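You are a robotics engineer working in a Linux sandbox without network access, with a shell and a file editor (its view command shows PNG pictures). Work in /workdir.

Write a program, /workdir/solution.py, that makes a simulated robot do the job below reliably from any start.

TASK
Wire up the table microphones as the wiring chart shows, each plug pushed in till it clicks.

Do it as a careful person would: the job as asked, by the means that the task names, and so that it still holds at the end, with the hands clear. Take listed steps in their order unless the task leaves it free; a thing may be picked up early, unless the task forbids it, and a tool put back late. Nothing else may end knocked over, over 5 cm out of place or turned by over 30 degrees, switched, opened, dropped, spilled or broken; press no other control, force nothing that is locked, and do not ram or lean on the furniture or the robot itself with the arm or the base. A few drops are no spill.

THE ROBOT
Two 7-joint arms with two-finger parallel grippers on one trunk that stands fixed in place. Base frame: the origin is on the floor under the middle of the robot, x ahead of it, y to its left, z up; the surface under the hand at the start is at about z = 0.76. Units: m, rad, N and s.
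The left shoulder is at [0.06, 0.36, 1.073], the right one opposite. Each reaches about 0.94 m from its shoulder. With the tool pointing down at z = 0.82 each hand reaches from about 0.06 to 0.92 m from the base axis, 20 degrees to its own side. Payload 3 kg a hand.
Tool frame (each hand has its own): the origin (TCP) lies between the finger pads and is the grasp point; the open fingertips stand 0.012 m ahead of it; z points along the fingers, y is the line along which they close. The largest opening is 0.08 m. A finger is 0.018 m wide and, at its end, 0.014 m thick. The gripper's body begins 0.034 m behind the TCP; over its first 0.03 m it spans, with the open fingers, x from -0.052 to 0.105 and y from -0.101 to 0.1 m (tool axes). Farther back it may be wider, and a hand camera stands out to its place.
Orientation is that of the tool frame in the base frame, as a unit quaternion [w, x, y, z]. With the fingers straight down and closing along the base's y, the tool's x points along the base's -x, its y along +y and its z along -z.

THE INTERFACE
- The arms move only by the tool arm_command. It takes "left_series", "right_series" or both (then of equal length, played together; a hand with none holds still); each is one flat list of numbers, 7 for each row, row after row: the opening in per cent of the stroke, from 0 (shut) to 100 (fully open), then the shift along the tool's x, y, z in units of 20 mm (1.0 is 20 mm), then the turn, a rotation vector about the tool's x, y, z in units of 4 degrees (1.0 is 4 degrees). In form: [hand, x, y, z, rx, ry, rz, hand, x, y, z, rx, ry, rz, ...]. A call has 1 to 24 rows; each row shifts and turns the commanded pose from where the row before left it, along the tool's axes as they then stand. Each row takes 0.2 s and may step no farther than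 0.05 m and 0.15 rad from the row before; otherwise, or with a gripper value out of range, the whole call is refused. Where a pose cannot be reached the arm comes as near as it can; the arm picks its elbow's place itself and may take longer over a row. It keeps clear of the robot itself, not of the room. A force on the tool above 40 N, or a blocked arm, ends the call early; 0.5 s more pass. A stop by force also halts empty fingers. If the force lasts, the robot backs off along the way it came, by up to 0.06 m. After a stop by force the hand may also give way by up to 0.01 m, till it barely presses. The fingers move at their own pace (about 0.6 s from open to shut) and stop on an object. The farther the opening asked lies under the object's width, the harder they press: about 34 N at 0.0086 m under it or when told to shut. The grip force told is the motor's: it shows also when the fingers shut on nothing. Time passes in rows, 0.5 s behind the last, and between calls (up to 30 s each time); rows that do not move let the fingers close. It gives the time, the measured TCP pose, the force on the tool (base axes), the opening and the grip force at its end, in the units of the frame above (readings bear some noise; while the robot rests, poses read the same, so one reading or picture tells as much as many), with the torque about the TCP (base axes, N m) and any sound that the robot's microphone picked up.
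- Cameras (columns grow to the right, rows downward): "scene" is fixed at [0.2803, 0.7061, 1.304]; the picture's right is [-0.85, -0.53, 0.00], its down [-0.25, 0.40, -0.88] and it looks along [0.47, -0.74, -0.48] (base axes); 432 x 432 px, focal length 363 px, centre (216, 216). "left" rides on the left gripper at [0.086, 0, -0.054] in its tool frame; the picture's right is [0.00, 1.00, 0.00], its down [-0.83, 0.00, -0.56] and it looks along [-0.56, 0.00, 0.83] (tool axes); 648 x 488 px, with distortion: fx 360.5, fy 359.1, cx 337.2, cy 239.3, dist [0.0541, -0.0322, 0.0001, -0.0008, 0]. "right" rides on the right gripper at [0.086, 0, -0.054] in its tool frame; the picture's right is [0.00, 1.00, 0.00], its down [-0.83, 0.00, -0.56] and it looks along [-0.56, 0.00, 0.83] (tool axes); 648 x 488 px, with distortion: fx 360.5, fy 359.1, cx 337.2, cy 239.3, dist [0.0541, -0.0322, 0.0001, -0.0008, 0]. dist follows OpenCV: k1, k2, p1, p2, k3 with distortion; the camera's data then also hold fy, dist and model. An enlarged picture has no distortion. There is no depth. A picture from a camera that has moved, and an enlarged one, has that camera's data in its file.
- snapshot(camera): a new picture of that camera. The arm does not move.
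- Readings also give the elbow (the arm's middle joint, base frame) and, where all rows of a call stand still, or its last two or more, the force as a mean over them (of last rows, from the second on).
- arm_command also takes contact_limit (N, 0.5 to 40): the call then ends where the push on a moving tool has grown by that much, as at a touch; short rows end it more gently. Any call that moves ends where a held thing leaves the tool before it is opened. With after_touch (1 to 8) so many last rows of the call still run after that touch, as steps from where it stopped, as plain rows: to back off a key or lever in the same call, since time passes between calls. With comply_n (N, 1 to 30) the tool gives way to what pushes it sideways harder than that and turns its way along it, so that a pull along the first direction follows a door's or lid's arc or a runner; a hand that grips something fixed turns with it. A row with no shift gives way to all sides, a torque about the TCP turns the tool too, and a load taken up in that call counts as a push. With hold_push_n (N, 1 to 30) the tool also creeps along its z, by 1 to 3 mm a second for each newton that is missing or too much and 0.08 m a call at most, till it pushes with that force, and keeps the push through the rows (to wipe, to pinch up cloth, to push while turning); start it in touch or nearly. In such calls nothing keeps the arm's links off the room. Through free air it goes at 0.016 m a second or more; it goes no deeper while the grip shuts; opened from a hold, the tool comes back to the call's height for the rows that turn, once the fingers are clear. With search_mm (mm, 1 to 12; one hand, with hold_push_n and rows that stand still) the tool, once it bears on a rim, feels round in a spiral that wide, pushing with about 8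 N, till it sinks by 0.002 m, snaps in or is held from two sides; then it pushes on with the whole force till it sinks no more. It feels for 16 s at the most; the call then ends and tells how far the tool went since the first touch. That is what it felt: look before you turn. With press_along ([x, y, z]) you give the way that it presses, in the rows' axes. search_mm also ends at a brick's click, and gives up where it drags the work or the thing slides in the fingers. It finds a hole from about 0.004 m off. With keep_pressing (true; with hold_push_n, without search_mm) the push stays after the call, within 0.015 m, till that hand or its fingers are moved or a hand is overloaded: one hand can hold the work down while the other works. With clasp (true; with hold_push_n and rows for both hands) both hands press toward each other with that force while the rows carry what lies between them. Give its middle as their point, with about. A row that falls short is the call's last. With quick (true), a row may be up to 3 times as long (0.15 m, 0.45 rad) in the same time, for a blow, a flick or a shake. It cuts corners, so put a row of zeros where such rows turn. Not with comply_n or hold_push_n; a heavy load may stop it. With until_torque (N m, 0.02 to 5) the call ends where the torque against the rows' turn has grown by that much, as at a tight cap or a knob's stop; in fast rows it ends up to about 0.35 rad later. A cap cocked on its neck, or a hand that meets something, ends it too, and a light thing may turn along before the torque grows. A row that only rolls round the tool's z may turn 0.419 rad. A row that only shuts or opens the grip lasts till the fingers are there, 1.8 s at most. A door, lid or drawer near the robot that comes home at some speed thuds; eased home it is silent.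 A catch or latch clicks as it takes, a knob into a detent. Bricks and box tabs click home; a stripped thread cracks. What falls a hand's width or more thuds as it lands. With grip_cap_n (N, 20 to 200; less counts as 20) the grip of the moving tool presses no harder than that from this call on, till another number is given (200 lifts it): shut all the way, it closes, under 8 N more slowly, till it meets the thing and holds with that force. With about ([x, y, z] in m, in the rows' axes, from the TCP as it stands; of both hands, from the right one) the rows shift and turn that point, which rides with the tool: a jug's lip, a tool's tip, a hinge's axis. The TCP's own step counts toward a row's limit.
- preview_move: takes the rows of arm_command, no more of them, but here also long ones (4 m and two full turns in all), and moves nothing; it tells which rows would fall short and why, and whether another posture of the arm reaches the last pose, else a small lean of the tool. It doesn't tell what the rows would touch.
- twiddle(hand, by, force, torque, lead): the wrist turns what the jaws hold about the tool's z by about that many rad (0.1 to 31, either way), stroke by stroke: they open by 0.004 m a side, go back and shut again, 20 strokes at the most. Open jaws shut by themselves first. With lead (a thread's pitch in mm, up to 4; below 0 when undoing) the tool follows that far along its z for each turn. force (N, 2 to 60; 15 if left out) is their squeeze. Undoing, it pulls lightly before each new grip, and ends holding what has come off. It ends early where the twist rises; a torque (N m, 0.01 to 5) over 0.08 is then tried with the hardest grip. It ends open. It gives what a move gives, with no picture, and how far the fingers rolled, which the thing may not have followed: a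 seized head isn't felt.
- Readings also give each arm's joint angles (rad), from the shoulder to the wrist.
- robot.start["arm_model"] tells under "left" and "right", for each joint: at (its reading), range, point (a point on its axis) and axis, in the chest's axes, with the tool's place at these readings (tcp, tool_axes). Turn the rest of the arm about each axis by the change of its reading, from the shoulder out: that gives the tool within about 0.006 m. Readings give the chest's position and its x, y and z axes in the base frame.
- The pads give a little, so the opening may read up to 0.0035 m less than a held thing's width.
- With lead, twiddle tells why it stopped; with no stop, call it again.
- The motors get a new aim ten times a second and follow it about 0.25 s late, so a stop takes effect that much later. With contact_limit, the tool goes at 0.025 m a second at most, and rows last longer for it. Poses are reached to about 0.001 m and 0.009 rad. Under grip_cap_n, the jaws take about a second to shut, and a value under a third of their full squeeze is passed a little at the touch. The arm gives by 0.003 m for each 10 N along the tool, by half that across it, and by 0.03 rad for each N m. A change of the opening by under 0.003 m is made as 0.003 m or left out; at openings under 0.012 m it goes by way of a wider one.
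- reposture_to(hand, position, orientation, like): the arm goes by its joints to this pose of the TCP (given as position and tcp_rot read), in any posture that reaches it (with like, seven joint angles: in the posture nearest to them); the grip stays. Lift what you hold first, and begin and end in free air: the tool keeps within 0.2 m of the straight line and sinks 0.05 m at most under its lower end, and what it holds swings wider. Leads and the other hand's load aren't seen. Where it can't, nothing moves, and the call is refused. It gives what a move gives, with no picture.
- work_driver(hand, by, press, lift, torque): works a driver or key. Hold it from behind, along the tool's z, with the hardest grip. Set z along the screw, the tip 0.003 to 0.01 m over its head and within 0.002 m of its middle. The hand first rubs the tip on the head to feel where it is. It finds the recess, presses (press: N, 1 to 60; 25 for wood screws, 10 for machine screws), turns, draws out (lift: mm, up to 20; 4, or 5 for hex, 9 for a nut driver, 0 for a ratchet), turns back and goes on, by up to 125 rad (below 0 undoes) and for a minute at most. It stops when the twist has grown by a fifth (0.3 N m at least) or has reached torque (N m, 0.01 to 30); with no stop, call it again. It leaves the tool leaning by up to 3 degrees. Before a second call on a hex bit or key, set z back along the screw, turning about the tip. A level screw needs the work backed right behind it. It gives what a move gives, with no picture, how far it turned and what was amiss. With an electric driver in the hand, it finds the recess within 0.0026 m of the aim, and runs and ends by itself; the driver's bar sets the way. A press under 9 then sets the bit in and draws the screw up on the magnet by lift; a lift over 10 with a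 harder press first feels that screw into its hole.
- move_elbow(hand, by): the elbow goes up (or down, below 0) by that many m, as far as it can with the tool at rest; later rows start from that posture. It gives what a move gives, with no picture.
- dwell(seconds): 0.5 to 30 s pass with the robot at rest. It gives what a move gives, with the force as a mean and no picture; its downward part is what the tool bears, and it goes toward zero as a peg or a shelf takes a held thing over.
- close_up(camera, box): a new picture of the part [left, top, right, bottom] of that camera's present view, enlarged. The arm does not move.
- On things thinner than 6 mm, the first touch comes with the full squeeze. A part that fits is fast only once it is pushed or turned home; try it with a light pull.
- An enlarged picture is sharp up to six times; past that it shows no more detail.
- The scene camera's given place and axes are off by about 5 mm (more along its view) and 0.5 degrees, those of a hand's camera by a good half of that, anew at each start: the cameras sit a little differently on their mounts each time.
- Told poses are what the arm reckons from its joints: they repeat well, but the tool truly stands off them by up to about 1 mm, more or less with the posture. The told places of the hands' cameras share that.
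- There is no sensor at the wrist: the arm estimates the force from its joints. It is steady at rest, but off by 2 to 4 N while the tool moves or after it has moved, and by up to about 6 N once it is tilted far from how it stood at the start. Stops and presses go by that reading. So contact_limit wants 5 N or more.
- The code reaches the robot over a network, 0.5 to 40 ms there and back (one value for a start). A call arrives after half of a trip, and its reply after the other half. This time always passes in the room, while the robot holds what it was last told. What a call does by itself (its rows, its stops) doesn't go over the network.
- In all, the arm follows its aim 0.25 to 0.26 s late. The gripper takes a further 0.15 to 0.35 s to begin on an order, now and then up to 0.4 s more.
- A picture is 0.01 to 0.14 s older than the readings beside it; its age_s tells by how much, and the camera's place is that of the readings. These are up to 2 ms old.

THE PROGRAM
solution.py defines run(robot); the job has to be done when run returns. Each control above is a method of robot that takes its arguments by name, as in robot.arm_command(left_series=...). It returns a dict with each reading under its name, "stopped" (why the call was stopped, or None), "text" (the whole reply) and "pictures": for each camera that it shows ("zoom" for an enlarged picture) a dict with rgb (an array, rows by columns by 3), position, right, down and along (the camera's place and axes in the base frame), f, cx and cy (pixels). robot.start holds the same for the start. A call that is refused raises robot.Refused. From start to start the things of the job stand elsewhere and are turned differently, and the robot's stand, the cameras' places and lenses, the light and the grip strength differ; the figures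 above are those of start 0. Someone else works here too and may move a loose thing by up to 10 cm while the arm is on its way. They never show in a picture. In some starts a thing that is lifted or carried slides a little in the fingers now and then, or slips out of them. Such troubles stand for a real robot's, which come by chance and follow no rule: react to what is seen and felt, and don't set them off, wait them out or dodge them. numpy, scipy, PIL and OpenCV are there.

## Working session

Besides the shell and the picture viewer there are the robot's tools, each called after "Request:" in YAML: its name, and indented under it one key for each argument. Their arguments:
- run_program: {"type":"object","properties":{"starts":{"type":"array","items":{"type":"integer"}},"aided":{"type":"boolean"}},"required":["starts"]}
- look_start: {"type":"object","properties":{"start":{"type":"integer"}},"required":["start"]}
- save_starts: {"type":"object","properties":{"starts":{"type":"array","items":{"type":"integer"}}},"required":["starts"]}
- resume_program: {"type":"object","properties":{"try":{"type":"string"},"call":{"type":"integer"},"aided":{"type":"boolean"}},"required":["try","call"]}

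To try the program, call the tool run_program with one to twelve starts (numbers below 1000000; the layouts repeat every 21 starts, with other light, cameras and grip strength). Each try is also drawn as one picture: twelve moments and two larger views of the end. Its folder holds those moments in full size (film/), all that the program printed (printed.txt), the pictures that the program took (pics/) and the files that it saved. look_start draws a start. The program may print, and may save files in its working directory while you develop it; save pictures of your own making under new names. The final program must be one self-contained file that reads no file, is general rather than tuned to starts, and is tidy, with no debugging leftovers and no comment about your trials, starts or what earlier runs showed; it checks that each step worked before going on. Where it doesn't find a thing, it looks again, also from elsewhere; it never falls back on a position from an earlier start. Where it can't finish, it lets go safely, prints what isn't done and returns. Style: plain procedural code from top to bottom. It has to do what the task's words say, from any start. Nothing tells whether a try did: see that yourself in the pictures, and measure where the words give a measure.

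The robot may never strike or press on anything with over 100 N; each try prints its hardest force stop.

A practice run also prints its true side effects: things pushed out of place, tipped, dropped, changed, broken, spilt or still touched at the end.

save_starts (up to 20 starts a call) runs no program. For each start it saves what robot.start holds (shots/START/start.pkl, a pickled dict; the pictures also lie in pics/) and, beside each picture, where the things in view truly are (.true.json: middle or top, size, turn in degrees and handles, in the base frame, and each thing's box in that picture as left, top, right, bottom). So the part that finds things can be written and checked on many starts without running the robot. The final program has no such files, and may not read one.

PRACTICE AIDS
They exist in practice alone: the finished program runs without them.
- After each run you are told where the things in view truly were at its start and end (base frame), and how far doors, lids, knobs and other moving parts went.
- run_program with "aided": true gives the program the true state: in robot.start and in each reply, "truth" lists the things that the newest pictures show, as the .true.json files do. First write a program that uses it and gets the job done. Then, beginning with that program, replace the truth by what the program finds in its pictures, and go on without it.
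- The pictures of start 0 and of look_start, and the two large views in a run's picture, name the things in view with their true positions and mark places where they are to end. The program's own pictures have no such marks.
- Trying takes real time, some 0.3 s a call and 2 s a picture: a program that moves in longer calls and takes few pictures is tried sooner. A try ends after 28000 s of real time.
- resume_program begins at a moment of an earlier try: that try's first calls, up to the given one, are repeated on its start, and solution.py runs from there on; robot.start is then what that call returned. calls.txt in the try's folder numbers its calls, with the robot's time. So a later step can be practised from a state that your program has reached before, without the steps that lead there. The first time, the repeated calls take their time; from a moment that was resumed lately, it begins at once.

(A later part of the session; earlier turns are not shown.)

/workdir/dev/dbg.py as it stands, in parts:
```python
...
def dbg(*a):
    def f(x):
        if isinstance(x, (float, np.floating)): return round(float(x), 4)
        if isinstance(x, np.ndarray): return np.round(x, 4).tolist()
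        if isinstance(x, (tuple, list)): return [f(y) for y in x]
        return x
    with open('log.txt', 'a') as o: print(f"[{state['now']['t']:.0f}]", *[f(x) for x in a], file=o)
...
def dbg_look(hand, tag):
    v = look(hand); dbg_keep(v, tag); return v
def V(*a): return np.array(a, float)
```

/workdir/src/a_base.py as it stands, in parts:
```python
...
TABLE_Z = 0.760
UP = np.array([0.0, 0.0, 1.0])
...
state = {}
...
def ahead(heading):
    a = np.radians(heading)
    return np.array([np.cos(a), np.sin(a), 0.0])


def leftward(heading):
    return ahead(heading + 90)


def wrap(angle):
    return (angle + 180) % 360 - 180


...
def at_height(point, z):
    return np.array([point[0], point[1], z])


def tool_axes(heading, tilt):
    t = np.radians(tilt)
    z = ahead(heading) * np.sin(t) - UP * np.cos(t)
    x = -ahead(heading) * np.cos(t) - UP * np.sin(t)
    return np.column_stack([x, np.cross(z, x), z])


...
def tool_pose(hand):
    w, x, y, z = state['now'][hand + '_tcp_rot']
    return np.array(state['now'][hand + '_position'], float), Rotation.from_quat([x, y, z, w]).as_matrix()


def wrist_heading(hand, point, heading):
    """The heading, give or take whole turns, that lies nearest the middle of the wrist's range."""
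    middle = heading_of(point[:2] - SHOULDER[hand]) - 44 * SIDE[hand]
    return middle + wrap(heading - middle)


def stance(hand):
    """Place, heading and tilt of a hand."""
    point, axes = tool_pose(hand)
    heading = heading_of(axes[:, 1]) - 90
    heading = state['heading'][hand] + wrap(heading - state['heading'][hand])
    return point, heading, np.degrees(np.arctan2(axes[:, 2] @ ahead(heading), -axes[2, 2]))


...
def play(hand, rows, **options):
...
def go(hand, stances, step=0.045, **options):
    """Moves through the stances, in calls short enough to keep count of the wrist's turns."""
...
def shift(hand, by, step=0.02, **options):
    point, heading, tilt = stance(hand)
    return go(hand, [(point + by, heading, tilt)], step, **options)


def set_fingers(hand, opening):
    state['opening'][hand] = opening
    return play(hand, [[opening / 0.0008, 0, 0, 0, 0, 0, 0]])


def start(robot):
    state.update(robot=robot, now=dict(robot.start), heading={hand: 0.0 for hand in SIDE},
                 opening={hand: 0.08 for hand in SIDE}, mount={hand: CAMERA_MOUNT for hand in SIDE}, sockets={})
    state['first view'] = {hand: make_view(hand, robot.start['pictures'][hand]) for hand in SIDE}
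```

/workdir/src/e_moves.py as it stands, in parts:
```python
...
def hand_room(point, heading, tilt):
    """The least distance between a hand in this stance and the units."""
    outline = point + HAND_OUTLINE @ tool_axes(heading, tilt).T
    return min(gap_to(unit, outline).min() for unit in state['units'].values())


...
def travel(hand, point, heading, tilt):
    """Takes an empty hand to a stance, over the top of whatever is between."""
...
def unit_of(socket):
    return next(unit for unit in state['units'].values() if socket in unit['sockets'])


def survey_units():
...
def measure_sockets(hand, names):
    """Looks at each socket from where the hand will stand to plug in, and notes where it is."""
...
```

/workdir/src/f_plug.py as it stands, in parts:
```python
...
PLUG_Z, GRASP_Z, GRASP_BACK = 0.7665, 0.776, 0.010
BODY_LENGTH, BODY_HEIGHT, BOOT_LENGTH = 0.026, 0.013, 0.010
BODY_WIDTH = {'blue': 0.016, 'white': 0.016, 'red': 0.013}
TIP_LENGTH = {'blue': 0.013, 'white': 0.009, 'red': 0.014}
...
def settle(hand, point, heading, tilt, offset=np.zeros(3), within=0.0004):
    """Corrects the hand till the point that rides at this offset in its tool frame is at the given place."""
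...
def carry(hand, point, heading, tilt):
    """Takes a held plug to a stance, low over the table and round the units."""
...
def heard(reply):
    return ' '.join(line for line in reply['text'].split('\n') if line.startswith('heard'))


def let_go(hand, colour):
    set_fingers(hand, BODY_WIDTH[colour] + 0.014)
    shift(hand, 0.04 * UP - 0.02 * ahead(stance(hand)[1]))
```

```bash
cd /workdir && cat src/f_plug.py dev/dbg.py dev/p3.py dev/p4.py dev/p7.py dev/off.py dev/mk.sh
```

```text
# ---------------------------------------------------------------- handling a plug

PLUG_Z, GRASP_Z, GRASP_BACK = 0.7665, 0.776, 0.010
BODY_LENGTH, BODY_HEIGHT, BOOT_LENGTH = 0.026, 0.013, 0.010
BODY_WIDTH = {'blue': 0.016, 'white': 0.016, 'red': 0.013}
TIP_LENGTH = {'blue': 0.013, 'white': 0.009, 'red': 0.014}


def grasp_place(plug):
    return at_height(plug['place'] - GRASP_BACK * ahead(plug['heading']), GRASP_Z)


def settle(hand, point, heading, tilt, offset=np.zeros(3), within=0.0004):
    """Corrects the hand till the point that rides at this offset in its tool frame is at the given place."""
    for _ in range(4):
        here, axes = tool_pose(hand)
        if np.linalg.norm(here + axes @ offset - point) < within:
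            break
        go(hand, [(point - tool_axes(heading, tilt) @ offset, heading, tilt)])


def pick_up(hand, plug):
    state['opening'][hand] = BODY_WIDTH[plug['colour']] + 0.014
    point = grasp_place(plug)
    heading = wrist_heading(hand, point, plug['heading'])
    travel(hand, point + 0.05 * UP, heading, WORK_TILT)
    dbg_look(hand, 'hover')
    go(hand, [(point + 0.008 * UP, heading, WORK_TILT)], step=0.02)
    go(hand, [(point, heading, WORK_TILT)], step=0.004)
    set_fingers(hand, 0.0)
    here, axes = tool_pose(hand)
    tip = axes.T @ (at_height(plug['place'], PLUG_Z) - here
                    + (BODY_LENGTH / 2 + TIP_LENGTH[plug['colour']]) * ahead(heading))
    dbg('picked', plug['colour'], state['now'][hand + '_opening'], stance(hand), 'aim', point, heading)
    dbg_look(hand, 'grasp')
    return {'colour': plug['colour'], 'tip': tip * [1, 0, 1], 'tilt': stance(hand)[2]}


def carry(hand, point, heading, tilt):
    """Takes a held plug to a stance, low over the table and round the units."""
    here = stance(hand)
    level = max(CARRY_Z, point[2] + 0.005)
    lifted = (at_height(here[0], max(CARRY_Z, here[0][2])), *here[1:])
    there = (at_height(point, level), wrist_heading(hand, point, heading), tilt)
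    ways = [[lifted, there]]
    for back in (0.02, 0.05, 0.08, 0.11):
        ways.append([lifted, (lifted[0] - [back, 0, 0], *lifted[1:]), (there[0] - [back / 2, 0, 0], *there[1:]), there])
    need = min(0.008, hand_room(*lifted) - 0.001, hand_room(*there) - 0.001)
    way = next((way for way in ways if way_room(way) >= need), ways[-1])
    return go(hand, way, step=0.025)


def push_in(hand, held, socket):
    unit, mouth = unit_of(socket), state['sockets'][hand, socket]
    inward, length = ahead(unit['heading']), TIP_LENGTH[held['colour']]
    heading, tilt = unit['heading'], held['tilt']
    offset = tool_axes(heading, tilt) @ held['tip']
    carry(hand, mouth - 0.035 * inward - offset, heading, tilt)
    dbg_look(hand, 'before')
    go(hand, [(mouth - 0.02 * inward - offset, heading, tilt), (mouth - 0.005 * inward - offset, heading, tilt)], step=0.015)
    settle(hand, mouth - 0.005 * inward, heading, tilt, held['tip'])

    def where():
        here, axes = tool_pose(hand)
        d = here + axes @ held['tip'] - mouth
        return np.round(1000 * np.array([d @ inward, d @ leftward(heading), d[2]]), 1)

    def force():
        return np.round(np.array(state['now'][hand + '_force']) @ np.column_stack([inward, leftward(heading), UP]), 1)
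    dbg('aligned', socket, where(), force())
    reply = shift(hand, (0.005 + length) * inward, step=0.0015, contact_limit=7)
    dbg(' touched', where(), force(), heard(reply), (reply['stopped'] or '')[:40])
    clicked = 'snap' in heard(reply)
    if not clicked and where()[0] < 4:
        reply = play(hand, [[0] * 7] * 5, hold_push_n=10, search_mm=4, press_along=list(tool_pose(hand)[1].T @ inward))
        dbg(' searched', where(), force(), heard(reply), (reply['stopped'] or '')[:60], reply['t'])
        clicked = 'snap' in heard(reply)
    curve = []
    for _ in range(24):
        if clicked or force()[0] < -32 or where()[0] > 26:
            break
        reply = shift(hand, 0.0015 * inward)
        curve.append(f"{where()[0]:.1f}:{-force()[0]:.0f}")
        clicked = 'snap' in heard(reply)
    dbg(' pushed', ' '.join(curve), where(), force(), heard(reply), (reply['stopped'] or '')[:60])
    return clicked


def heard(reply):
    return ' '.join(line for line in reply['text'].split('\n') if line.startswith('heard'))


def let_go(hand, colour):
    set_fingers(hand, BODY_WIDTH[colour] + 0.014)
    shift(hand, 0.04 * UP - 0.02 * ahead(stance(hand)[1]))

import pickle
DBG = {'n': 0}
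np.set_printoptions(precision=4, suppress=True, linewidth=200)
def dbg(*a):
    def f(x):
        if isinstance(x, (float, np.floating)): return round(float(x), 4)
        if isinstance(x, np.ndarray): return np.round(x, 4).tolist()
        if isinstance(x, (tuple, list)): return [f(y) for y in x]
        return x
    with open('log.txt', 'a') as o: print(f"[{state['now']['t']:.0f}]", *[f(x) for x in a], file=o)
def dbg_keep(view, tag):
    DBG['n'] += 1
    v = dict(view); v['rgb'] = view['rgb'].astype(np.uint8); v['truth'] = state['now'].get('truth'); v['t'] = state['now']['t']
    v['units'] = state.get('units'); v['plugged'] = dict(state.get('plugged', {}))
    pickle.dump(v, open(f"v{DBG['n']:03d}_{tag}.pkl", 'wb'))
def dbg_look(hand, tag):
    v = look(hand); dbg_keep(v, tag); return v
def V(*a): return np.array(a, float)

def true_leads():
    T = state['now']['truth']; out = []
    plugs = [t for t in T if 'plug' in t['name']]
    def mk(t):
        c = t['name'].split()[0]; h = t['yaw'] + 90
        return {'colour': c, 'heading': h, 'tilt': t['tilt'], 'place': np.array(t['centre']) - ahead(h) * (TIP_LENGTH[c] - BOOT_LENGTH) / 2}
    lead = None
    for t in T:
        if 'lead' in t['name']: lead = []; out.append(lead)
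        elif 'plug' in t['name'] and lead is not None: lead.append(mk(t))
    return out
def overhead(hand, y):
    state['opening'][hand] = 0.08
    travel(hand, V(0.655, y, 1.0), 0, -18); dbg_look(hand, 'over')
    L = true_leads()
    dbg('leads', *[[(p['colour'][0], *np.round(p['place'], 3), round(wrap(p['heading'])), p['tilt']) for p in l] for l in L])
    return L
def run(robot):
    start(robot)
    for v in survey_units(): dbg_keep(v, 'unit')
    measure_sockets('right', ['seat 1 OUT', 'seat 2 IN', 'seat 2 OUT', 'seat 3 IN', 'seat 3 OUT', 'seat 4 IN', 'seat 4 OUT'])
    for n, u in state['units'].items(): dbg(n, u['place'], u['heading'], u.get('rise'))
    for k, p in state['sockets'].items(): dbg(k, p)
    h = 'right'
    for a, b in (('seat 3 OUT', 'seat 4 IN'), ('seat 2 OUT', 'seat 3 IN'), ('seat 1 OUT', 'seat 2 IN')):
        mid = (state['sockets'][h, a] + state['sockets'][h, b]) / 2
        L = [l for l in overhead(h, -0.38) if len(l) == 2 and l[0]['colour'] == 'blue' and max(p['place'][2] for p in l) < 0.775 and l[0]['place'][1] + l[1]['place'][1] < -0.3]
        opts = []
        for l in L:
            for A, B in (l, l[::-1]):
                if hand_room(grasp_place(A), A['heading'], 30) < 0.004: continue
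                s, s2 = (a, b) if wrap(A['heading']) > 0 else (b, a)
                d = np.linalg.norm(B['place'] - state['sockets'][h, s])
                opts.append((abs(d - 0.3) - 0.3 * A['place'][0], A, B, s, s2))
        _, A, B, s, s2 = min(opts, key=lambda o: o[0])
        dbg('choose', A['place'], A['heading'], s)
        held = pick_up(h, A); ok = push_in(h, held, s); let_go(h, 'blue')
        if not ok: return
        m = state['sockets'][h, s]
        L = overhead(h, np.clip(m[1] + (-0.12 if s == a else 0.12), -0.62, 0))
        l = min([l for l in L if l], key=lambda l: min(np.linalg.norm(p['place'] - m) for p in l))
        B = max(l, key=lambda p: np.linalg.norm(p['place'] - m))
        dbg('B', B['place'], B['heading'], hand_room(grasp_place(B), B['heading'], 30))
        if len(l) < 2 or hand_room(grasp_place(B), B['heading'], 30) < 0.003: return
        held = pick_up(h, B); ok = push_in(h, held, s2); let_go(h, 'blue')
        if not ok: return
    overhead(h, -0.33)

def report(tag, reply, u):
    h = 'right'; v = look(h)
    ray = plate_ray(v, u, 'seat 3 IN')
    P = v['origin'] + ray * (-0.3551 - v['origin'][1]) / ray[1] if ray is not None else None
    pl = [t for t in state['now']['truth'] if 'plug' in t['name'] and abs(t['centre'][1] + 0.42) < 0.01 and t['centre'][0] > 0.74]
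    dbg(tag, tool_pose(h)[0], reply[h + '_force'], reply[h + '_ft_torque'], heard(reply), (reply['stopped'] or '')[:50], 'IN at', P, [(t['centre'], t['yaw'], t['tilt']) for t in pl], [t['centre'] for t in state['now']['truth'] if 'micro' in t['name']])
def setup(robot):
    state.update(robot=robot, now=dict(robot.start), heading={h: 0.0 for h in SIDE}, opening={'left': 0.08, 'right': 0.0}, mount={'left': CAMERA_MOUNT, 'right': V(0.0891, 0.0022, -0.0615)}, sockets={})
    return make_unit(V(0.7897, -0.387, 0.76), 0.03, SEAT_SIZE, {f'seat 3 {p}': s for p, s in SEAT_SOCKETS.items()})
def run(robot):
    u = setup(robot); h = 'right'
    report('start', state['now'], u)
    for i in range(14):
        r = shift(h, V(0.002, 0, 0)); report(i, r, u)
        if 'snap' in heard(r): break

def true_leads():
    T = state['now']['truth']; out = []
    plugs = [t for t in T if 'plug' in t['name']]
    def mk(t):
        c = t['name'].split()[0]; h = t['yaw'] + 90
        return {'colour': c, 'heading': h, 'tilt': t['tilt'], 'place': np.array(t['centre']) - ahead(h) * (TIP_LENGTH[c] - BOOT_LENGTH) / 2}
    lead = None
    for t in T:
        if 'lead' in t['name']: lead = []; out.append(lead)
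        elif 'plug' in t['name'] and lead is not None: lead.append(mk(t))
    return out
def overhead(hand, y):
    state['opening'][hand] = 0.08
    travel(hand, V(0.655, y, 1.0), 0, -18); dbg_look(hand, 'over')
    L = true_leads()
    dbg('leads', *[[(p['colour'][0], *np.round(p['place'], 3), round(wrap(p['heading'])), p['tilt']) for p in l] for l in L])
    return L
def run(robot):
    start(robot)
    survey_units(); h = 'right'; s = 'control LINE'
    measure_sockets(h, ['control LINE', 'control USB'])
    L = [l for l in overhead(h, -0.3) if len(l) == 2 and l[0]['colour'] == 'blue' and l[0]['place'][1] + l[1]['place'][1] < -0.3]
    A = min([A for l in L for A in l if wrap(A['heading']) > 0], key=lambda A: A['place'][0])
    held = pick_up(h, A); ok = push_in(h, held, s); let_go(h, 'blue')
    dbg([t for t in (look(h) and state['now']['truth']) if t['centre'][2] > 0.78])
import sys,glob,pickle,time
def load_src(*parts):
    g={}
    for f in sorted(glob.glob('/workdir/src/*.py')):
        if not parts or f.split('/')[-1][0] in parts: exec(compile(open(f).read(),f,'exec'),g)
    return g
def L(run,name): return pickle.load(open(f'/workdir/runs/{run}/{name}.pkl','rb'))
def sheet(ims,cols,out='/workdir/v/a.png',scale=1):
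    import numpy as np,cv2
    ims=[cv2.cvtColor(i,cv2.COLOR_GRAY2RGB) if i.ndim==2 else i for i in ims]
    h=max(i.shape[0] for i in ims); w=max(i.shape[1] for i in ims)
    M=np.zeros((h*((len(ims)+cols-1)//cols),w*cols,3),np.uint8)
    for k,i in enumerate(ims): M[k//cols*h:k//cols*h+i.shape[0],k%cols*w:k%cols*w+i.shape[1]]=i
    if scale!=1: M=cv2.resize(M,None,fx=scale,fy=scale,interpolation=cv2.INTER_AREA if scale<1 else cv2.INTER_CUBIC)
    cv2.imwrite(out,M[:,:,::-1])
def views_of(g,run,names):
    out=[]
    for n in names:
        p=L(run,n); hand='left' if 'left' in n else 'right'
        g['state'].setdefault('mount',{h:g['CAMERA_MOUNT'] for h in ('left','right')})
        g['state']['now']=p['now']; v=g['make_view'](hand,p); v['name']=n; v['truth']=p['now'].get('truth'); v['told']=p['position']; out.append(v)
    return out
#!/bin/bash
cd /workdir; cat src/*.py dev/dbg.py "$@" > solution.py; python3 -m py_compile solution.py
```

```bash
cd /workdir && cat dev/p5.py dev/p6.py; cut -c1-260 runs/015_start0/log.txt | head -30; echo; cut -c1-260 runs/016_start0/log.txt | head -40; for s in 10 13 21; do grep -E "touch|push|search" runs/018_start$s/log.txt | cut -c1-300; done;  for s in 10 11 12 13 14 21; do grep -E "touch|push|search" runs/017_start$s/log.txt | cut -c1-300; done
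```

```text
def report(tag, reply, u):
    h = 'right'; v = look(h)
    ray = plate_ray(v, u, 'seat 3 IN')
    P = v['origin'] + ray * (-0.3551 - v['origin'][1]) / ray[1] if ray is not None else None
    pl = [t for t in state['now']['truth'] if 'plug' in t['name'] and abs(t['centre'][1] + 0.42) < 0.01 and t['centre'][0] > 0.74]
    dbg(tag, tool_pose(h)[0], reply[h + '_force'], reply[h + '_ft_torque'], heard(reply), (reply['stopped'] or '')[:50], 'IN at', P, [(t['centre'], t['yaw'], t['tilt']) for t in pl], [t['centre'] for t in state['now']['truth'] if 'micro' in t['name']])
def setup(robot):
    state.update(robot=robot, now=dict(robot.start), heading={h: 0.0 for h in SIDE}, opening={'left': 0.08, 'right': 0.0}, mount={'left': CAMERA_MOUNT, 'right': V(0.0891, 0.0022, -0.0615)}, sockets={})
    return make_unit(V(0.7897, -0.387, 0.76), 0.03, SEAT_SIZE, {f'seat 3 {p}': s for p, s in SEAT_SOCKETS.items()})
def run(robot):
    u = setup(robot); h = 'right'
    r = shift(h, V(0.006, 0, 0), step=0.002); report('in', r, u)
    r = shift(h, V(0, 0, -0.002)); report('down', r, u)
    r = shift(h, V(0, 0, -0.002)); report('down', r, u)
    for i in range(10):
        r = shift(h, V(0.002, 0, -0.0005)); report(i, r, u)
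        if 'snap' in heard(r): break
    for i in range(3):
        r = shift(h, V(0.002, 0, -0.0005)); report(i, r, u)
    let_go(h, 'blue'); report('off', state['now'], u)

def true_leads():
    T = state['now']['truth']; out = []
    plugs = [t for t in T if 'plug' in t['name']]
    def mk(t):
        c = t['name'].split()[0]; h = t['yaw'] + 90
        return {'colour': c, 'heading': h, 'tilt': t['tilt'], 'place': np.array(t['centre']) - ahead(h) * (TIP_LENGTH[c] - BOOT_LENGTH) / 2}
    lead = None
    for t in T:
        if 'lead' in t['name']: lead = []; out.append(lead)
        elif 'plug' in t['name'] and lead is not None: lead.append(mk(t))
    return out
def overhead(hand, y):
    state['opening'][hand] = 0.08
    travel(hand, V(0.655, y, 1.0), 0, -18); dbg_look(hand, 'over')
    L = true_leads()
    dbg('leads', *[[(p['colour'][0], *np.round(p['place'], 3), round(wrap(p['heading'])), p['tilt']) for p in l] for l in L])
    return L
def run(robot):
    start(robot)
    for v in survey_units(): dbg_keep(v, 'unit')
    for h, names, y in (('left', ['control LINE', 'control USB'], 0.1), ('right', ['seat 3 IN', 'seat 3 OUT'], -0.38)):
        measure_sockets(h, names)
        s = names[0]
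        L = [l for l in overhead(h, y) if len(l) == 2 and l[0]['colour'] == 'blue' and max(p['place'][2] for p in l) < 0.775 and (l[0]['place'][1] + l[1]['place'][1] < -0.3) == (h == 'right')]
        opts = [(np.linalg.norm(B['place'] - state['sockets'][h, s]) * -1, A) for l in L for A, B in (l, l[::-1]) if hand_room(grasp_place(A), A['heading'], 30) > 0.004 and abs(A['tilt'] - 90) < 2 and A['heading'] * 0 == 0 and wrap(A['heading']) * SIDE[h] < 92]
        if not opts: dbg('none', h); continue
        A = min(opts, key=lambda o: o[0])[1]
        held = pick_up(h, A); ok = push_in(h, held, s); let_go(h, 'blue')
        overhead(h, y)
[80] start [0.7582, -0.4189, 0.7932] [0.0, -1.2, 0.3] [-0.14, -0.24, 0.1]  stopped in row 8 (right hand): the force on the to IN at [0.7915, -0.3551, 0.7838] [[[0.77, -0.419, 0.784], -89.0, 90]] []
[81] 0 [0.759, -0.4187, 0.7933] [-2.4, -3.5, 1.0] [-0.01, -0.15, 0.01]   IN at [0.791, -0.3551, 0.7838] [[[0.77, -0.419, 0.784], -89.0, 90]] []
[82] 1 [0.7607, -0.4186, 0.7936] [-3.5, -2.9, 0.3] [-0.08, -0.12, 0.07]   IN at [0.7906, -0.3551, 0.7843] [[[0.772, -0.419, 0.784], -89.0, 90]] []
[83] 2 [0.7622, -0.4185, 0.7934] [-4.7, -3.1, -0.7] [-0.18, -0.19, 0.06]   IN at [0.7902, -0.3551, 0.784] [[[0.774, -0.419, 0.784], -89.0, 90]] []
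[84] 3 [0.763, -0.4185, 0.7934] [-7.5, -3.6, 0.6] [-0.17, -0.1, 0.2]   IN at [0.7905, -0.3551, 0.784] [[[0.774, -0.419, 0.784], -90.0, 90]] []
[84] 4 [0.7639, -0.4186, 0.7934] [-9.9, -2.1, 2.3] [-0.19, -0.04, 0.14]   IN at [0.7904, -0.3551, 0.7839] [[[0.776, -0.419, 0.784], -90.0, 90]] []
[85] 5 [0.7661, -0.4191, 0.7935] [-12.0, -1.6, 3.4] [-0.2, -0.05, 0.12]   IN at [0.7926, -0.3551, 0.784] [[[0.778, -0.419, 0.784], -89.0, 90]] []
[86] 6 [0.7684, -0.4194, 0.7934] [-9.9, -3.5, 2.0] [-0.21, -0.18, 0.14]   IN at [0.7943, -0.3551, 0.7837] [[[0.78, -0.419, 0.784], -90.0, 90]] []
[86] 7 [0.7703, -0.4196, 0.7934] [-11.5, -2.9, 2.8] [-0.24, -0.06, 0.07]   IN at [0.7954, -0.3551, 0.7836] [[[0.782, -0.42, 0.784], -90.0, 90]] []
[87] 8 [0.7714, -0.4197, 0.7934] [-13.4, -4.2, 3.1] [-0.2, -0.15, 0.09]   IN at [0.7959, -0.3551, 0.7836] [[[0.783, -0.42, 0.784], -89.0, 90]] []
[88] 9 [0.774, -0.4197, 0.7934] [-10.1, -2.3, 3.4] [-0.4, -0.18, 0.05] heard: snap  IN at [0.7969, -0.3551, 0.7835] [[[0.786, -0.42, 0.784], -90.0, 90]] []

[82] in [0.762, -0.4186, 0.7937] [-5.1, -4.3, 1.1] [0.0, -0.18, 0.11]   IN at [0.7905, -0.3551, 0.7844] [[[0.774, -0.419, 0.784], -89.0, 90]] [[0.903, -0.385, 0.921], [0.882, -0.534, 0.921], [0.911, -0.223, 0.921]]
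[82] down [0.7625, -0.4187, 0.7935] [-4.2, -3.3, 4.0] [-0.07, -0.22, 0.1]   IN at [0.7908, -0.3551, 0.7841] [[[0.774, -0.419, 0.784], -89.0, 90]] [[0.903, -0.385, 0.921], [0.882, -0.534, 0.921], [0.911, -0.223, 0.921]]
[83] down [0.7625, -0.4187, 0.7933] [-6.7, -3.0, 7.2] [-0.07, -0.32, 0.09]   IN at [0.7907, -0.3551, 0.7843] [[[0.774, -0.419, 0.784], -89.0, 91]] [[0.903, -0.385, 0.921], [0.882, -0.534, 0.921], [0.911, -0.223, 0.921]]
[84] 0 [0.7636, -0.4187, 0.793] [-10.6, -2.1, 7.7] [-0.2, -0.45, 0.1]   IN at [0.791, -0.3551, 0.784] [[[0.775, -0.419, 0.784], -89.0, 91]] [[0.903, -0.385, 0.921], [0.882, -0.534, 0.921], [0.911, -0.223, 0.921]]
[85] 1 [0.7641, -0.4186, 0.7926] [-14.5, -0.7, 10.0] [-0.2, -0.33, 0.11]   IN at [0.7907, -0.3551, 0.7839] [[[0.776, -0.419, 0.783], -90.0, 91]] [[0.903, -0.385, 0.921], [0.882, -0.534, 0.921], [0.911, -0.223, 0.921]]
[86] 2 [0.7647, -0.4187, 0.7919] [-19.1, -1.2, 13.0] [-0.02, -0.06, 0.27]   IN at [0.7911, -0.3551, 0.7839] [[[0.776, -0.419, 0.783], -89.0, 93]] [[0.903, -0.385, 0.921], [0.882, -0.534, 0.921], [0.911, -0.223, 0.921]]
[86] 3 [0.7659, -0.4188, 0.7914] [-21.2, -2.3, 13.0] [-0.2, -0.1, 0.31]   IN at [0.7917, -0.3551, 0.7839] [[[0.777, -0.419, 0.783], -89.0, 94]] [[0.904, -0.385, 0.921], [0.882, -0.534, 0.921], [0.911, -0.223, 0.921]]
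[87] 4 [0.7679, -0.4192, 0.791] [-21.6, -3.5, 12.4] [-0.13, -0.02, 0.22]   IN at [0.7932, -0.3551, 0.7836] [[[0.779, -0.419, 0.783], -89.0, 94]] [[0.905, -0.384, 0.921], [0.882, -0.534, 0.921], [0.911, -0.223, 0.921]]
[88] 5 [0.7689, -0.4194, 0.7909] [-22.5, -2.6, 13.1] [-0.06, 0.01, 0.33]   IN at [0.7944, -0.3551, 0.7836] [[[0.78, -0.419, 0.783], -89.0, 94]] [[0.906, -0.384, 0.921], [0.882, -0.534, 0.921], [0.911, -0.223, 0.921]]
[88] 6 [0.7711, -0.4195, 0.7908] [-24.2, -2.5, 12.4] [-0.34, 0.01, 0.26]   IN at [0.796, -0.3551, 0.7836] [[[0.782, -0.42, 0.783], -89.0, 94]] [[0.908, -0.383, 0.921], [0.882, -0.534, 0.921], [0.911, -0.223, 0.921]]
[89] 7 [0.7736, -0.4194, 0.7907] [4.2, -2.2, -0.8] [-0.02, -0.17, 0.08]  stopped in row 1 (right hand): the force on the to IN at [0.7982, -0.3551, 0.7835] [[[0.784, -0.419, 0.783], -89.0, 94]] [[0.91, -0.383, 0.921], [0.882, -0.534, 0.921], [0.911, -0.223, 0.
[90] 8 [0.7737, -0.4195, 0.7908] [-5.9, -0.2, 2.7] [-0.24, -0.17, 0.19]   IN at [0.7987, -0.3551, 0.7836] [[[0.784, -0.419, 0.783], -89.0, 93]] [[0.91, -0.383, 0.921], [0.882, -0.534, 0.921], [0.911, -0.223, 0.921]]
[91] 9 [0.7737, -0.4195, 0.7908] [-11.1, -0.2, 4.6] [-0.29, -0.13, 0.16]   IN at [0.7984, -0.3551, 0.7836] [[[0.784, -0.419, 0.783], -89.0, 93]] [[0.91, -0.383, 0.921], [0.882, -0.534, 0.921], [0.911, -0.223, 0.921]]
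[92] 0 [0.7758, -0.4201, 0.791] [-10.6, -1.8, 5.6] [-0.14, 0.04, 0.16]   IN at [0.8007, -0.3551, 0.7838] [[[0.786, -0.42, 0.783], -89.0, 94]] [[0.912, -0.382, 0.921], [0.882, -0.534, 0.921], [0.911, -0.223, 0.921]]
[92] 1 [0.7767, -0.4201, 0.7908] [-12.7, -2.4, 7.2] [-0.14, 0.02, 0.16]   IN at [0.8019, -0.3551, 0.7834] [[[0.787, -0.42, 0.783], -89.0, 94]] [[0.913, -0.382, 0.921], [0.882, -0.534, 0.921], [0.911, -0.223, 0.921]]
[93] 2 [0.7786, -0.4202, 0.7908] [-14.5, -2.1, 8.4] [-0.22, -0.18, 0.25]   IN at [0.8032, -0.3551, 0.7835] [[[0.789, -0.42, 0.783], -89.0, 94]] [[0.914, -0.382, 0.921], [0.882, -0.534, 0.921], [0.911, -0.223, 0.921]]
[96] off [0.762, -0.4201, 0.8272] [-0.2, -1.5, -1.1] [-0.04, -0.16, 0.12]   IN at [0.804, -0.3551, 0.7829] [[[0.789, -0.421, 0.783], -87.0, 92]] [[0.914, -0.382, 0.921], [0.882, -0.534, 0.921], [0.911, -0.223, 0.921]]
[45]  touched [5.4, 0.2, -0.5] [-0.0, 1.4, -0.8]  stopped in row 10 (right hand): the forc
[50]  pushed 5.4:5 5.4:7 6.0:12 6.0:16 6.9:18 8.3:17 8.5:21 11.0:17 [11.0, 0.8, -0.5] [-17.0, -4.4, 2.9] heard: snap 
[46]  touched [3.8, -1.1, -0.3] [0.7, -2.0, -0.1]  stopped in row 9 (right hand): the force
[56]  searched [7.6, -1.0, -0.4] [1.7, -2.0, -1.5]  stopped in row 5 (right hand): it sank and bears again, or i 55.6
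[59]  pushed 7.7:4 7.7:11 7.7:13 9.3:12 11.2:13 [11.2, -1.2, -0.6] [-13.1, -5.2, 4.2] heard: snap 
[44]  touched [6.8, 0.4, 0.8] [1.3, 0.4, -2.5]  stopped in row 12 (right hand): the forc
[49]  pushed 6.8:2 6.8:7 7.2:12 9.0:13 10.9:11 11.4:12 [11.4, 0.5, 0.8] [-12.4, -0.2, -1.6] heard: snap 
[51]  touched [6.8, 0.2, 1.2] [0.6, 1.7, 0.5]  stopped in row 11 (right hand): the forc
[55]  pushed 6.9:4 7.1:8 8.0:9 9.2:10 11.2:9 12.5:9 [12.5, 0.4, 1.2] [-9.4, 1.5, 4.6] heard: snap 
[47]  touched [7.5, -0.1, 0.1] [0.9, -1.4, 1.3]  stopped in row 12 (right hand): the forc
[58]  pushed 7.5:4 7.5:5 8.1:11 9.1:12 11.4:10 12.6:10 14.0:12 15.9:11 17.7:9 19.6:7 20.2:10 22.2:6 24.1:7 25.2:8 27.0:7 [27.0, 0.4, -0.5] [-7.0, 0.6, 2.5]  
[46]  touched [-4.4, 1.5, -0.2] [-0.3, -1.1, 2.2]  stopped in row 4 (right hand): the force
[53]  searched [6.7, 2.2, -0.2] [-2.2, -1.3, 1.8]  stopped in row 5 (right hand): it sank and bears again, or i 53.4
[64]  pushed 6.7:7 6.8:11 8.0:12 9.5:13 11.1:12 12.8:10 14.5:9 16.1:8 16.6:9 18.2:10 20.2:8 22.0:7 23.8:7 25.0:8 26.2:10 [26.2, 3.4, -1.2] [-9.5, 1.4, 1.3]  
[49]  touched [6.8, 0.2, -0.2] [3.6, 0.6, -1.0]  stopped in row 10 (right hand): the forc
[61]  pushed 6.8:0 7.2:6 7.7:7 8.4:10 9.5:11 11.1:9 12.6:12 14.1:12 15.5:14 16.5:12 19.5:9 20.3:10 22.0:9 23.9:7 25.9:9 27.2:7 [27.2, 0.8, -1.2] [-6.6, 2.2, -1.2]  
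[48]  touched [10.3, 0.7, -0.4] [-0.1, 1.8, -0.6]  stopped in row 13 (right hand): the forc
[52]  pushed 10.3:5 10.6:9 11.7:11 13.5:9 14.9:9 [14.9, 0.8, -0.6] [-9.3, 2.3, 2.6] heard: snap 
[49]  touched [6.5, -0.0, 0.9] [2.1, -0.9, -3.2]  stopped in row 11 (right hand): the forc
[61]  pushed 6.5:2 6.5:6 6.9:10 7.5:12 9.8:12 11.0:12 12.3:12 14.2:11 16.6:8 16.8:11 18.2:11 20.5:8 21.9:9 23.6:7 24.9:8 26.5:9 [26.5, 1.4, -0.2] [-8.9, 1.6, -2.1]  
```

View /workdir/start0/pics/000_scene.png

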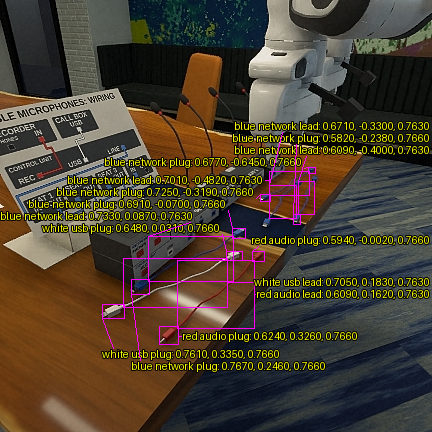

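```bash
cd /workdir && cat > dev/p8.py <<'EOF'

def true_leads():
    T = state['now']['truth']; out = []
    def mk(t):
        c = t['name'].split()[0]; h = t['yaw'] + 90
        return {'colour': c, 'heading': h, 'tilt': t['tilt'], 'place': np.array(t['centre']) - ahead(h) * (TIP_LENGTH[c] - BOOT_LENGTH) / 2}
    lead = None
    for t in T:
        if 'lead' in t['name']: lead = []; out.append(lead)
        elif 'plug' in t['name'] and lead is not None: lead.append(mk(t))
    return out
def overhead(hand, y):
    state['opening'][hand] = 0.08
    travel(hand, V(0.655, y, 1.0), 0, -18); dbg_look(hand, 'over')
    return true_leads()
def gplace(plug, tilt, back):
    t = np.radians(tilt)
    z = TABLE_Z + 0.0011 + 0.012 * np.cos(t) + 0.009 * np.sin(t)
    return at_height(plug['place'] - back * ahead(plug['heading']), z)
def pick2(hand, plug, tilt, back):
    state['opening'][hand] = BODY_WIDTH[plug['colour']] + 0.014
    point = gplace(plug, tilt, back)
    heading = wrist_heading(hand, point, plug['heading'])
    travel(hand, point + 0.05 * UP, heading, tilt)
    dbg_look(hand, 'hover')
    go(hand, [(point + 0.008 * UP, heading, tilt)], step=0.02)
    go(hand, [(point, heading, tilt)], step=0.004)
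    set_fingers(hand, 0.0)
    here, axes = tool_pose(hand)
    tip = axes.T @ (at_height(plug['place'], PLUG_Z) - here + (BODY_LENGTH / 2 + TIP_LENGTH[plug['colour']]) * ahead(heading))
    dbg_look(hand, 'grasp')
    return {'colour': plug['colour'], 'tip': tip * [1, 0, 1], 'tilt': stance(hand)[2]}
def push2(hand, held, socket, down):
    unit, mouth = unit_of(socket), state['sockets'][hand, socket]
    inward = ahead(unit['heading']); heading, tilt = unit['heading'], held['tilt']
    offset = tool_axes(heading, tilt) @ held['tip']
    carry(hand, mouth - 0.035 * inward - offset, heading, tilt)
    dbg_look(hand, 'before')
    go(hand, [(mouth - 0.02 * inward - offset, heading, tilt), (mouth - 0.005 * inward - offset, heading, tilt)], step=0.015)
    settle(hand, mouth - 0.005 * inward, heading, tilt, held['tip'])
    M = np.column_stack([inward, leftward(heading), UP])
    def where():
        here, axes = tool_pose(hand)
        return np.round(1000 * (here + axes @ held['tip'] - mouth) @ M, 1)
    def rep(tag, reply, pic=True):
        pl = ''
        if pic:
            dbg_look(hand, 'push')
            t = min([t for t in state['now']['truth'] if 'plug' in t['name']], key=lambda t: np.linalg.norm(np.array(t['centre']) - mouth))
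            pl = f"plug yaw {wrap(t['yaw'] + 90 - heading):.0f} tilt {t['tilt']}"
        dbg('  ', tag, where(), np.round(np.array(reply[hand + '_force']) @ M, 1), heard(reply), (reply['stopped'] or '')[30:60], pl)
    reply = shift(hand, 0.0125 * inward, step=0.0015, contact_limit=8); rep('touch', reply, False)
    if where()[0] < 3:
        reply = play(hand, [[0] * 7] * 5, hold_push_n=10, search_mm=4, press_along=list(tool_pose(hand)[1].T @ inward)); rep('search', reply, False)
    if 'snap' in heard(reply): return True
    reply = shift(hand, -down * UP, step=0.002); rep('down', reply)
    for i in range(4):
        reply = shift(hand, 0.004 * inward - 0.0005 * UP, step=0.002); rep('push', reply, i in (1, 3))
        if 'snap' in heard(reply): return True
    return False
def run(robot):
    start(robot)
    survey_units(); h = 'right'
    measure_sockets('right', ['seat 2 OUT', 'seat 3 IN', 'seat 3 OUT', 'seat 4 IN'])
    TECH = [(10, 0.0, 0.004), (10, 0.0, 0.007), (30, 0.004, 0.004), (10, 0.0, 0.002)]
    k = 0
    for a, b in (('seat 3 OUT', 'seat 4 IN'), ('seat 2 OUT', 'seat 3 IN')):
        L = [l for l in overhead(h, -0.38) if len(l) == 2 and l[0]['colour'] == 'blue' and max(p['place'][2] for p in l) < 0.775 and l[0]['place'][1] + l[1]['place'][1] < -0.3]
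        opts = []
        tilt, back, down = TECH[k]
        for l in L:
            for A, B in (l, l[::-1]):
                if hand_room(gplace(A, tilt, back), A['heading'], tilt) < 0.004: continue
                s, s2 = (a, b) if wrap(A['heading']) > 0 else (b, a)
                d = np.linalg.norm(B['place'] - state['sockets'][h, s])
                opts.append((abs(d - 0.3) + 0.3 * A['place'][0], A, B, s, s2))
        if not opts: dbg('no option'); return
        _, A, B, s, s2 = min(opts, key=lambda o: o[0])
        measure_sockets(h, [s, s.replace('IN', 'X').replace('OUT', 'IN').replace('X', 'OUT')])
        dbg('A', s, TECH[k]); k += 1
        ok = push2(h, pick2(h, A, tilt, back), s, down); let_go(h, 'blue')
        if not ok: dbg('FAILED'); 
        m = state['sockets'][h, s]
        measure_sockets(h, [s2, s2.replace('IN', 'X').replace('OUT', 'IN').replace('X', 'OUT')])
        L = overhead(h, np.clip(m[1] + (-0.12 if s == a else 0.12), -0.62, 0))
        l = min([l for l in L if l], key=lambda l: min(np.linalg.norm(p['place'] - m) for p in l))
        B = max(l, key=lambda p: np.linalg.norm(p['place'] - m))
        tilt, back, down = TECH[k]
        dbg('B', s2, TECH[k], B['place'], B['heading']); k += 1
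        if len(l) < 2 or hand_room(gplace(B, tilt, back), B['heading'], tilt) < 0.003: continue
        ok = push2(h, pick2(h, B, tilt, back), s2, down); let_go(h, 'blue')
        if not ok: dbg('FAILED')
    overhead(h, -0.33)
EOF
dev/mk.sh dev/p8.py
```

```text
(no output)
```

Request:
run_program:
  starts: [12,13,21]
  aided: true

```text
start 12: the program ran to its end; ended at 89 s after 77 calls; force stops 0; side effects: none; picture: runs/019_start12/film.png
truly, at the start (base frame, m): red audio lead middle [0.622, 0.242, 0.763]; red audio plug middle [0.649, 0.404, 0.766], turned -21.0 degrees; red audio plug middle [0.621, 0.078, 0.766], turned 177.0 degrees; white usb lead middle [0.656, 0.179, 0.763]; white usb plug middle [0.665, 0.342, 0.766], turned -5.0 degrees; white usb plug middle [0.655, 0.016, 0.766], turned -180.0 degrees; blue network lead middle [0.726, 0.277, 0.763]; blue network plug middle [0.698, 0.439, 0.766], turned 10.0 degrees; blue network plug middle [0.754, 0.115, 0.766], turned -170.0 degrees; blue network lead middle [0.599, -0.274, 0.763]; blue network plug middle [0.613, -0.111, 0.766], turned -5.0 degrees; blue network plug middle [0.584, -0.438, 0.766], turned 175.0 degrees; blue network lead middle [0.724, -0.146, 0.763]; blue network plug middle [0.698, 0.015, 0.766], turned 4.0 degrees; blue network plug middle [0.757, -0.306, 0.766], turned -170.0 degrees; blue network lead middle [0.72, -0.22, 0.764]
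truly, at the end (base frame, m): red audio lead middle [0.622, 0.242, 0.763]; red audio plug middle [0.649, 0.404, 0.766], turned -21.0 degrees; red audio plug middle [0.621, 0.078, 0.766], turned 177.0 degrees; white usb lead middle [0.656, 0.179, 0.763]; white usb plug middle [0.665, 0.342, 0.766], turned -5.0 degrees; white usb plug middle [0.655, 0.016, 0.766], turned -180.0 degrees; blue network lead middle [0.726, 0.277, 0.763]; blue network plug middle [0.698, 0.439, 0.766], turned 10.0 degrees; blue network plug middle [0.754, 0.115, 0.766], turned -170.0 degrees; blue network lead middle [0.73, -0.298, 0.772]; blue network plug middle [0.824, -0.261, 0.784], turned -90.0 degrees; blue network plug middle [0.812, -0.354, 0.783], turned -89.0 degrees; blue network lead middle [0.724, -0.146, 0.763]; blue network plug middle [0.698, 0.015, 0.766], turned 4.0 degrees; blue network plug middle [0.757, -0.306, 0.766], turned -170.0 degrees; blue network lead middle [0.72, -0.22, 0.764]

start 13: the program ran to its end; ended at 148 s after 137 calls; force stops 0; side effects: none; picture: runs/019_start13/film.png
truly, at the start (base frame, m): red audio lead middle [0.613, 0.093, 0.763]; red audio plug middle [0.625, 0.258, 0.766], turned -2.0 degrees; red audio plug middle [0.597, -0.071, 0.766], turned 175.0 degrees; white usb lead middle [0.633, 0.181, 0.763]; white usb plug middle [0.629, 0.343, 0.766], turned 5.0 degrees; white usb plug middle [0.635, 0.018, 0.766], turned -179.0 degrees; blue network lead middle [0.721, 0.097, 0.763]; blue network plug middle [0.68, 0.256, 0.766], turned 14.0 degrees; blue network plug middle [0.761, -0.063, 0.766], turned -166.0 degrees; blue network lead middle [0.592, -0.38, 0.763]; blue network plug middle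 [0.586, -0.216, 0.766], turned 2.0 degrees; blue network plug middle [0.598, -0.545, 0.766], turned -178.0 degrees; blue network lead middle [0.644, -0.288, 0.763]; blue network plug middle [0.65, -0.123, 0.766], turned -2.0 degrees; blue network plug middle [0.637, -0.452, 0.766], turned 178.0 degrees; blue network lead middle [0.75, -0.307, 0.763]
truly, at the end (base frame, m): red audio lead middle [0.613, 0.093, 0.763]; red audio plug middle [0.625, 0.258, 0.766], turned -2.0 degrees; red audio plug middle [0.597, -0.071, 0.766], turned 175.0 degrees; white usb lead middle [0.633, 0.181, 0.763]; white usb plug middle [0.629, 0.343, 0.766], turned 5.0 degrees; white usb plug middle [0.635, 0.018, 0.766], turned -179.0 degrees; blue network lead middle [0.721, 0.097, 0.763]; blue network plug middle [0.68, 0.256, 0.766], turned 14.0 degrees; blue network plug middle [0.761, -0.063, 0.766], turned -166.0 degrees; blue network lead middle [0.703, -0.401, 0.772]; blue network plug middle [0.801, -0.368, 0.784], turned -85.0 degrees; blue network plug middle [0.779, -0.462, 0.783], turned -98.0 degrees; blue network lead middle [0.705, -0.255, 0.772]; blue network plug middle [0.793, -0.206, 0.784], turned -89.0 degrees; blue network plug middle [0.792, -0.306, 0.783], turned -81.0 degrees; blue network lead middle [0.75, -0.307, 0.763]

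start 21: the program ran to its end; ended at 143 s after 128 calls; force stops 0; side effects: none; picture: runs/019_start21/film.png
truly, at the start (base frame, m): red audio lead middle [0.609, 0.162, 0.763]; red audio plug middle [0.624, 0.327, 0.766], turned -5.0 degrees; red audio plug middle [0.594, -0.002, 0.766], turned 175.0 degrees; white usb lead middle [0.705, 0.183, 0.763]; white usb plug middle [0.761, 0.336, 0.766], turned -20.0 degrees; white usb plug middle [0.648, 0.031, 0.766], turned 160.0 degrees; blue network lead middle [0.733, 0.088, 0.763]; blue network plug middle [0.767, 0.246, 0.766], turned -4.0 degrees; blue network plug middle [0.691, -0.07, 0.766], turned 170.0 degrees; blue network lead middle [0.701, -0.482, 0.763]; blue network plug middle [0.725, -0.319, 0.766], turned -9.0 degrees; blue network plug middle [0.677, -0.644, 0.766], turned 171.0 degrees; blue network lead middle [0.609, -0.4, 0.763]; blue network plug middle [0.582, -0.238, 0.766], turned 9.0 degrees; blue network plug middle [0.636, -0.562, 0.766], turned -171.0 degrees; blue network lead middle [0.671, -0.329, 0.763]
truly, at the end (base frame, m): red audio lead middle [0.609, 0.162, 0.763]; red audio plug middle [0.624, 0.327, 0.766], turned -5.0 degrees; red audio plug middle [0.594, -0.002, 0.766], turned 175.0 degrees; white usb lead middle [0.705, 0.183, 0.763]; white usb plug middle [0.761, 0.336, 0.766], turned -20.0 degrees; white usb plug middle [0.648, 0.031, 0.766], turned 160.0 degrees; blue network lead middle [0.733, 0.088, 0.763]; blue network plug middle [0.767, 0.246, 0.766], turned -4.0 degrees; blue network plug middle [0.691, -0.07, 0.766], turned 170.0 degrees; blue network lead middle [0.701, -0.301, 0.774]; blue network plug middle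 [0.788, -0.255, 0.784], turned -90.0 degrees; blue network plug middle [0.789, -0.356, 0.784], turned -88.0 degrees; blue network lead middle [0.687, -0.437, 0.773]; blue network plug middle [0.788, -0.419, 0.783], turned -90.0 degrees; blue network plug middle [0.759, -0.495, 0.784], turned -94.0 degrees; blue network lead middle [0.657, -0.329, 0.763]
```

```bash
cd /workdir; for s in 12 13 21; do echo "== $s"; cut -c1-200 runs/019_start$s/log.txt; done
```

```text
== 12
[29] A seat 3 OUT [10, 0.0, 0.004]
[46]    touch [3.5, -1.6, -0.7] [1.0, -1.2, -1.1]   the force on the tool changed 
[48]    down [3.5, -1.6, -0.8] [-2.9, -2.5, 6.1]   plug yaw -0 tilt 90
[49]    push [4.8, -1.6, -0.7] [-12.8, -3.5, 8.3]   
[50]    push [6.9, -1.6, -0.8] [-21.3, -4.6, 11.4]   plug yaw -0 tilt 90
[51]    push [11.5, -1.4, -1.3] [-18.2, -4.9, 10.2] heard: snap  
[60] B seat 4 IN [10, 0.0, 0.007] [0.5828, -0.4537, 0.766] 237.0
[77]    touch [6.1, -0.1, -0.1] [-6.8, 0.8, 1.1]   
[79]    down [8.0, 0.2, -0.3] [-4.2, 1.2, 10.6]   plug yaw -1 tilt 91
[80]    push [9.9, -0.0, -0.3] [-13.9, 1.0, 13.1]   
[81]    push [12.2, -0.1, -0.7] [-17.8, 1.4, 14.6]   plug yaw -0 tilt 92
[82]    push [14.0, -0.1, -1.2] [-27.8, 1.5, 19.3]   
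[83]    push [18.1, 0.2, -1.4] [-28.4, 3.3, 18.9] heard: snap  plug yaw -0 tilt 92
[89] no option
== 13
[29] A seat 3 OUT [10, 0.0, 0.004]
[46]    touch [3.4, -0.5, -0.1] [2.6, -0.4, -1.8]   the force on the tool changed 
[47]    down [3.4, -0.4, -0.2] [2.1, -1.5, 3.7]   plug yaw -0 tilt 90
[48]    push [3.8, -0.5, -0.2] [-14.8, 1.5, 9.2]   
[49]    push [6.5, -0.8, -0.5] [-15.9, 0.5, 8.2]   plug yaw -0 tilt 90
[50]    push [10.8, -1.2, -0.8] [-18.3, 0.3, 10.0] heard: snap  
[59] B seat 4 IN [10, 0.0, 0.007] [0.5943, -0.5875, 0.766] 257.0
[77]    touch [3.4, -0.6, -0.1] [1.9, -0.1, -1.8]   the force on the tool changed 
[78]    down [3.4, -0.7, -0.3] [-3.4, -1.0, 9.4]   plug yaw 0 tilt 90
[79]    push [5.3, -0.7, -0.3] [-9.6, -1.6, 12.6]   
[80]    push [6.9, -1.0, -1.0] [-20.6, -2.7, 14.4]   plug yaw 0 tilt 91
[82]    push [8.5, -0.4, -1.8] [-26.5, -1.0, 16.9]   
[83]    push [12.7, 0.2, -2.9] [-24.2, -0.7, 14.2]   plug yaw 0 tilt 94
[86] FAILED
[91] A seat 2 OUT [30, 0.004, 0.004]
[108]    touch [5.3, -0.9, -0.5] [1.1, -0.7, -2.1]   the force on the tool changed 
[109]    down [5.3, -0.9, -0.6] [-3.1, -2.2, 4.4]   plug yaw 0 tilt 90
[111]    push [6.5, -1.0, -0.3] [-9.6, -3.1, 6.0]   
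[112]    push [9.7, -1.1, -0.5] [-13.4, -3.9, 9.0]   plug yaw 0 tilt 90
[113]    push [11.9, -1.1, -0.8] [-19.1, -4.6, 9.7]   
[114]    push [15.8, -1.0, -0.7] [-19.7, -4.4, 10.6]   plug yaw 0 tilt 90
[117] FAILED
[123] B seat 3 IN [10, 0.0, 0.002] [0.6648, -0.4545, 0.766] -83.0
[138]    touch [3.0, -0.4, 0.5] [-0.1, 0.4, -0.4]   the force on the tool changed 
[139]    down [3.0, -0.5, -0.8] [0.4, 0.1, -0.9]   plug yaw -0 tilt 91
[140]    push [4.2, 0.4, -1.6] [-10.1, 2.3, 3.8]   
[141]    push [10.2, 1.0, -0.2] [-4.8, 0.2, 5.6]   plug yaw -0 tilt 92
[142]    push [11.6, 0.8, -0.4] [-15.4, -0.0, 9.4]   
[144]    push [15.5, 1.2, -0.8] [-17.2, 1.1, 8.6]   plug yaw -0 tilt 93
[146] FAILED
== 21
[29] A seat 4 IN [10, 0.0, 0.004]
[44]    touch [3.2, 0.2, -0.2] [1.6, -0.7, -2.1]   the force on the tool changed 
[45]    down [3.2, 0.1, -0.4] [-2.5, -0.5, 4.0]   plug yaw 0 tilt 90
[46]    push [4.9, 0.1, -0.4] [-10.7, -0.1, 6.5]   
[47]    push [7.8, 0.0, -0.3] [-12.8, 0.2, 7.2] heard: snap  plug yaw 0 tilt 90
[57] B seat 3 OUT [10, 0.0, 0.007] [0.5814, -0.2504, 0.766] 105.0
[75]    touch [5.1, 0.6, 0.6] [1.1, -0.8, -1.7]   the force on the tool changed 
[77]    down [5.1, 0.5, 0.5] [-4.6, 2.7, 9.8]   plug yaw 0 tilt 90
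[78]    push [5.6, 0.4, -0.5] [-16.8, 2.3, 14.0]   
[79]    push [7.0, 0.1, -1.7] [-23.0, 2.6, 14.9]   plug yaw 0 tilt 94
[80]    push [11.1, -0.8, -2.3] [-28.7, 3.5, 18.2]   
[81]    push [17.5, -1.3, -4.0] [-15.1, -0.9, 8.5]   plug yaw 0 tilt 93
[84] FAILED
[91] A seat 3 IN [30, 0.004, 0.004]
[109]    touch [6.8, -0.2, -0.6] [-1.2, -0.6, -5.1]   
[110]    down [7.1, -0.2, -0.7] [-2.0, -0.9, 1.8]   plug yaw 0 tilt 89
[112]    push [10.7, 0.0, -0.8] [-3.4, -0.8, 1.9]   
[113]    push [13.1, -0.0, -1.1] [-9.6, -1.1, 5.2]   plug yaw 0 tilt 89
[114]    push [17.2, 0.7, -1.5] [-10.2, 0.3, 6.1]   
[115]    push [20.8, 1.2, -2.2] [-10.3, 0.7, 5.7]   plug yaw 0 tilt 91
[118] FAILED
[124] B seat 2 OUT [10, 0.0, 0.002] [0.7446, -0.1905, 0.766] 19.0
[136]    touch [5.6, 0.3, 0.1] [-3.7, -1.8, -2.9]   
[136]    down [6.5, 0.6, 0.0] [-4.5, -2.2, 0.3]   plug yaw 1 tilt 90
[138]    push [9.0, 0.5, -0.2] [-10.4, -2.0, 2.8]   
[139]    push [12.8, 0.7, -0.0] [-10.4, -1.9, 3.7] heard: snap  plug yaw 1 tilt 90
```

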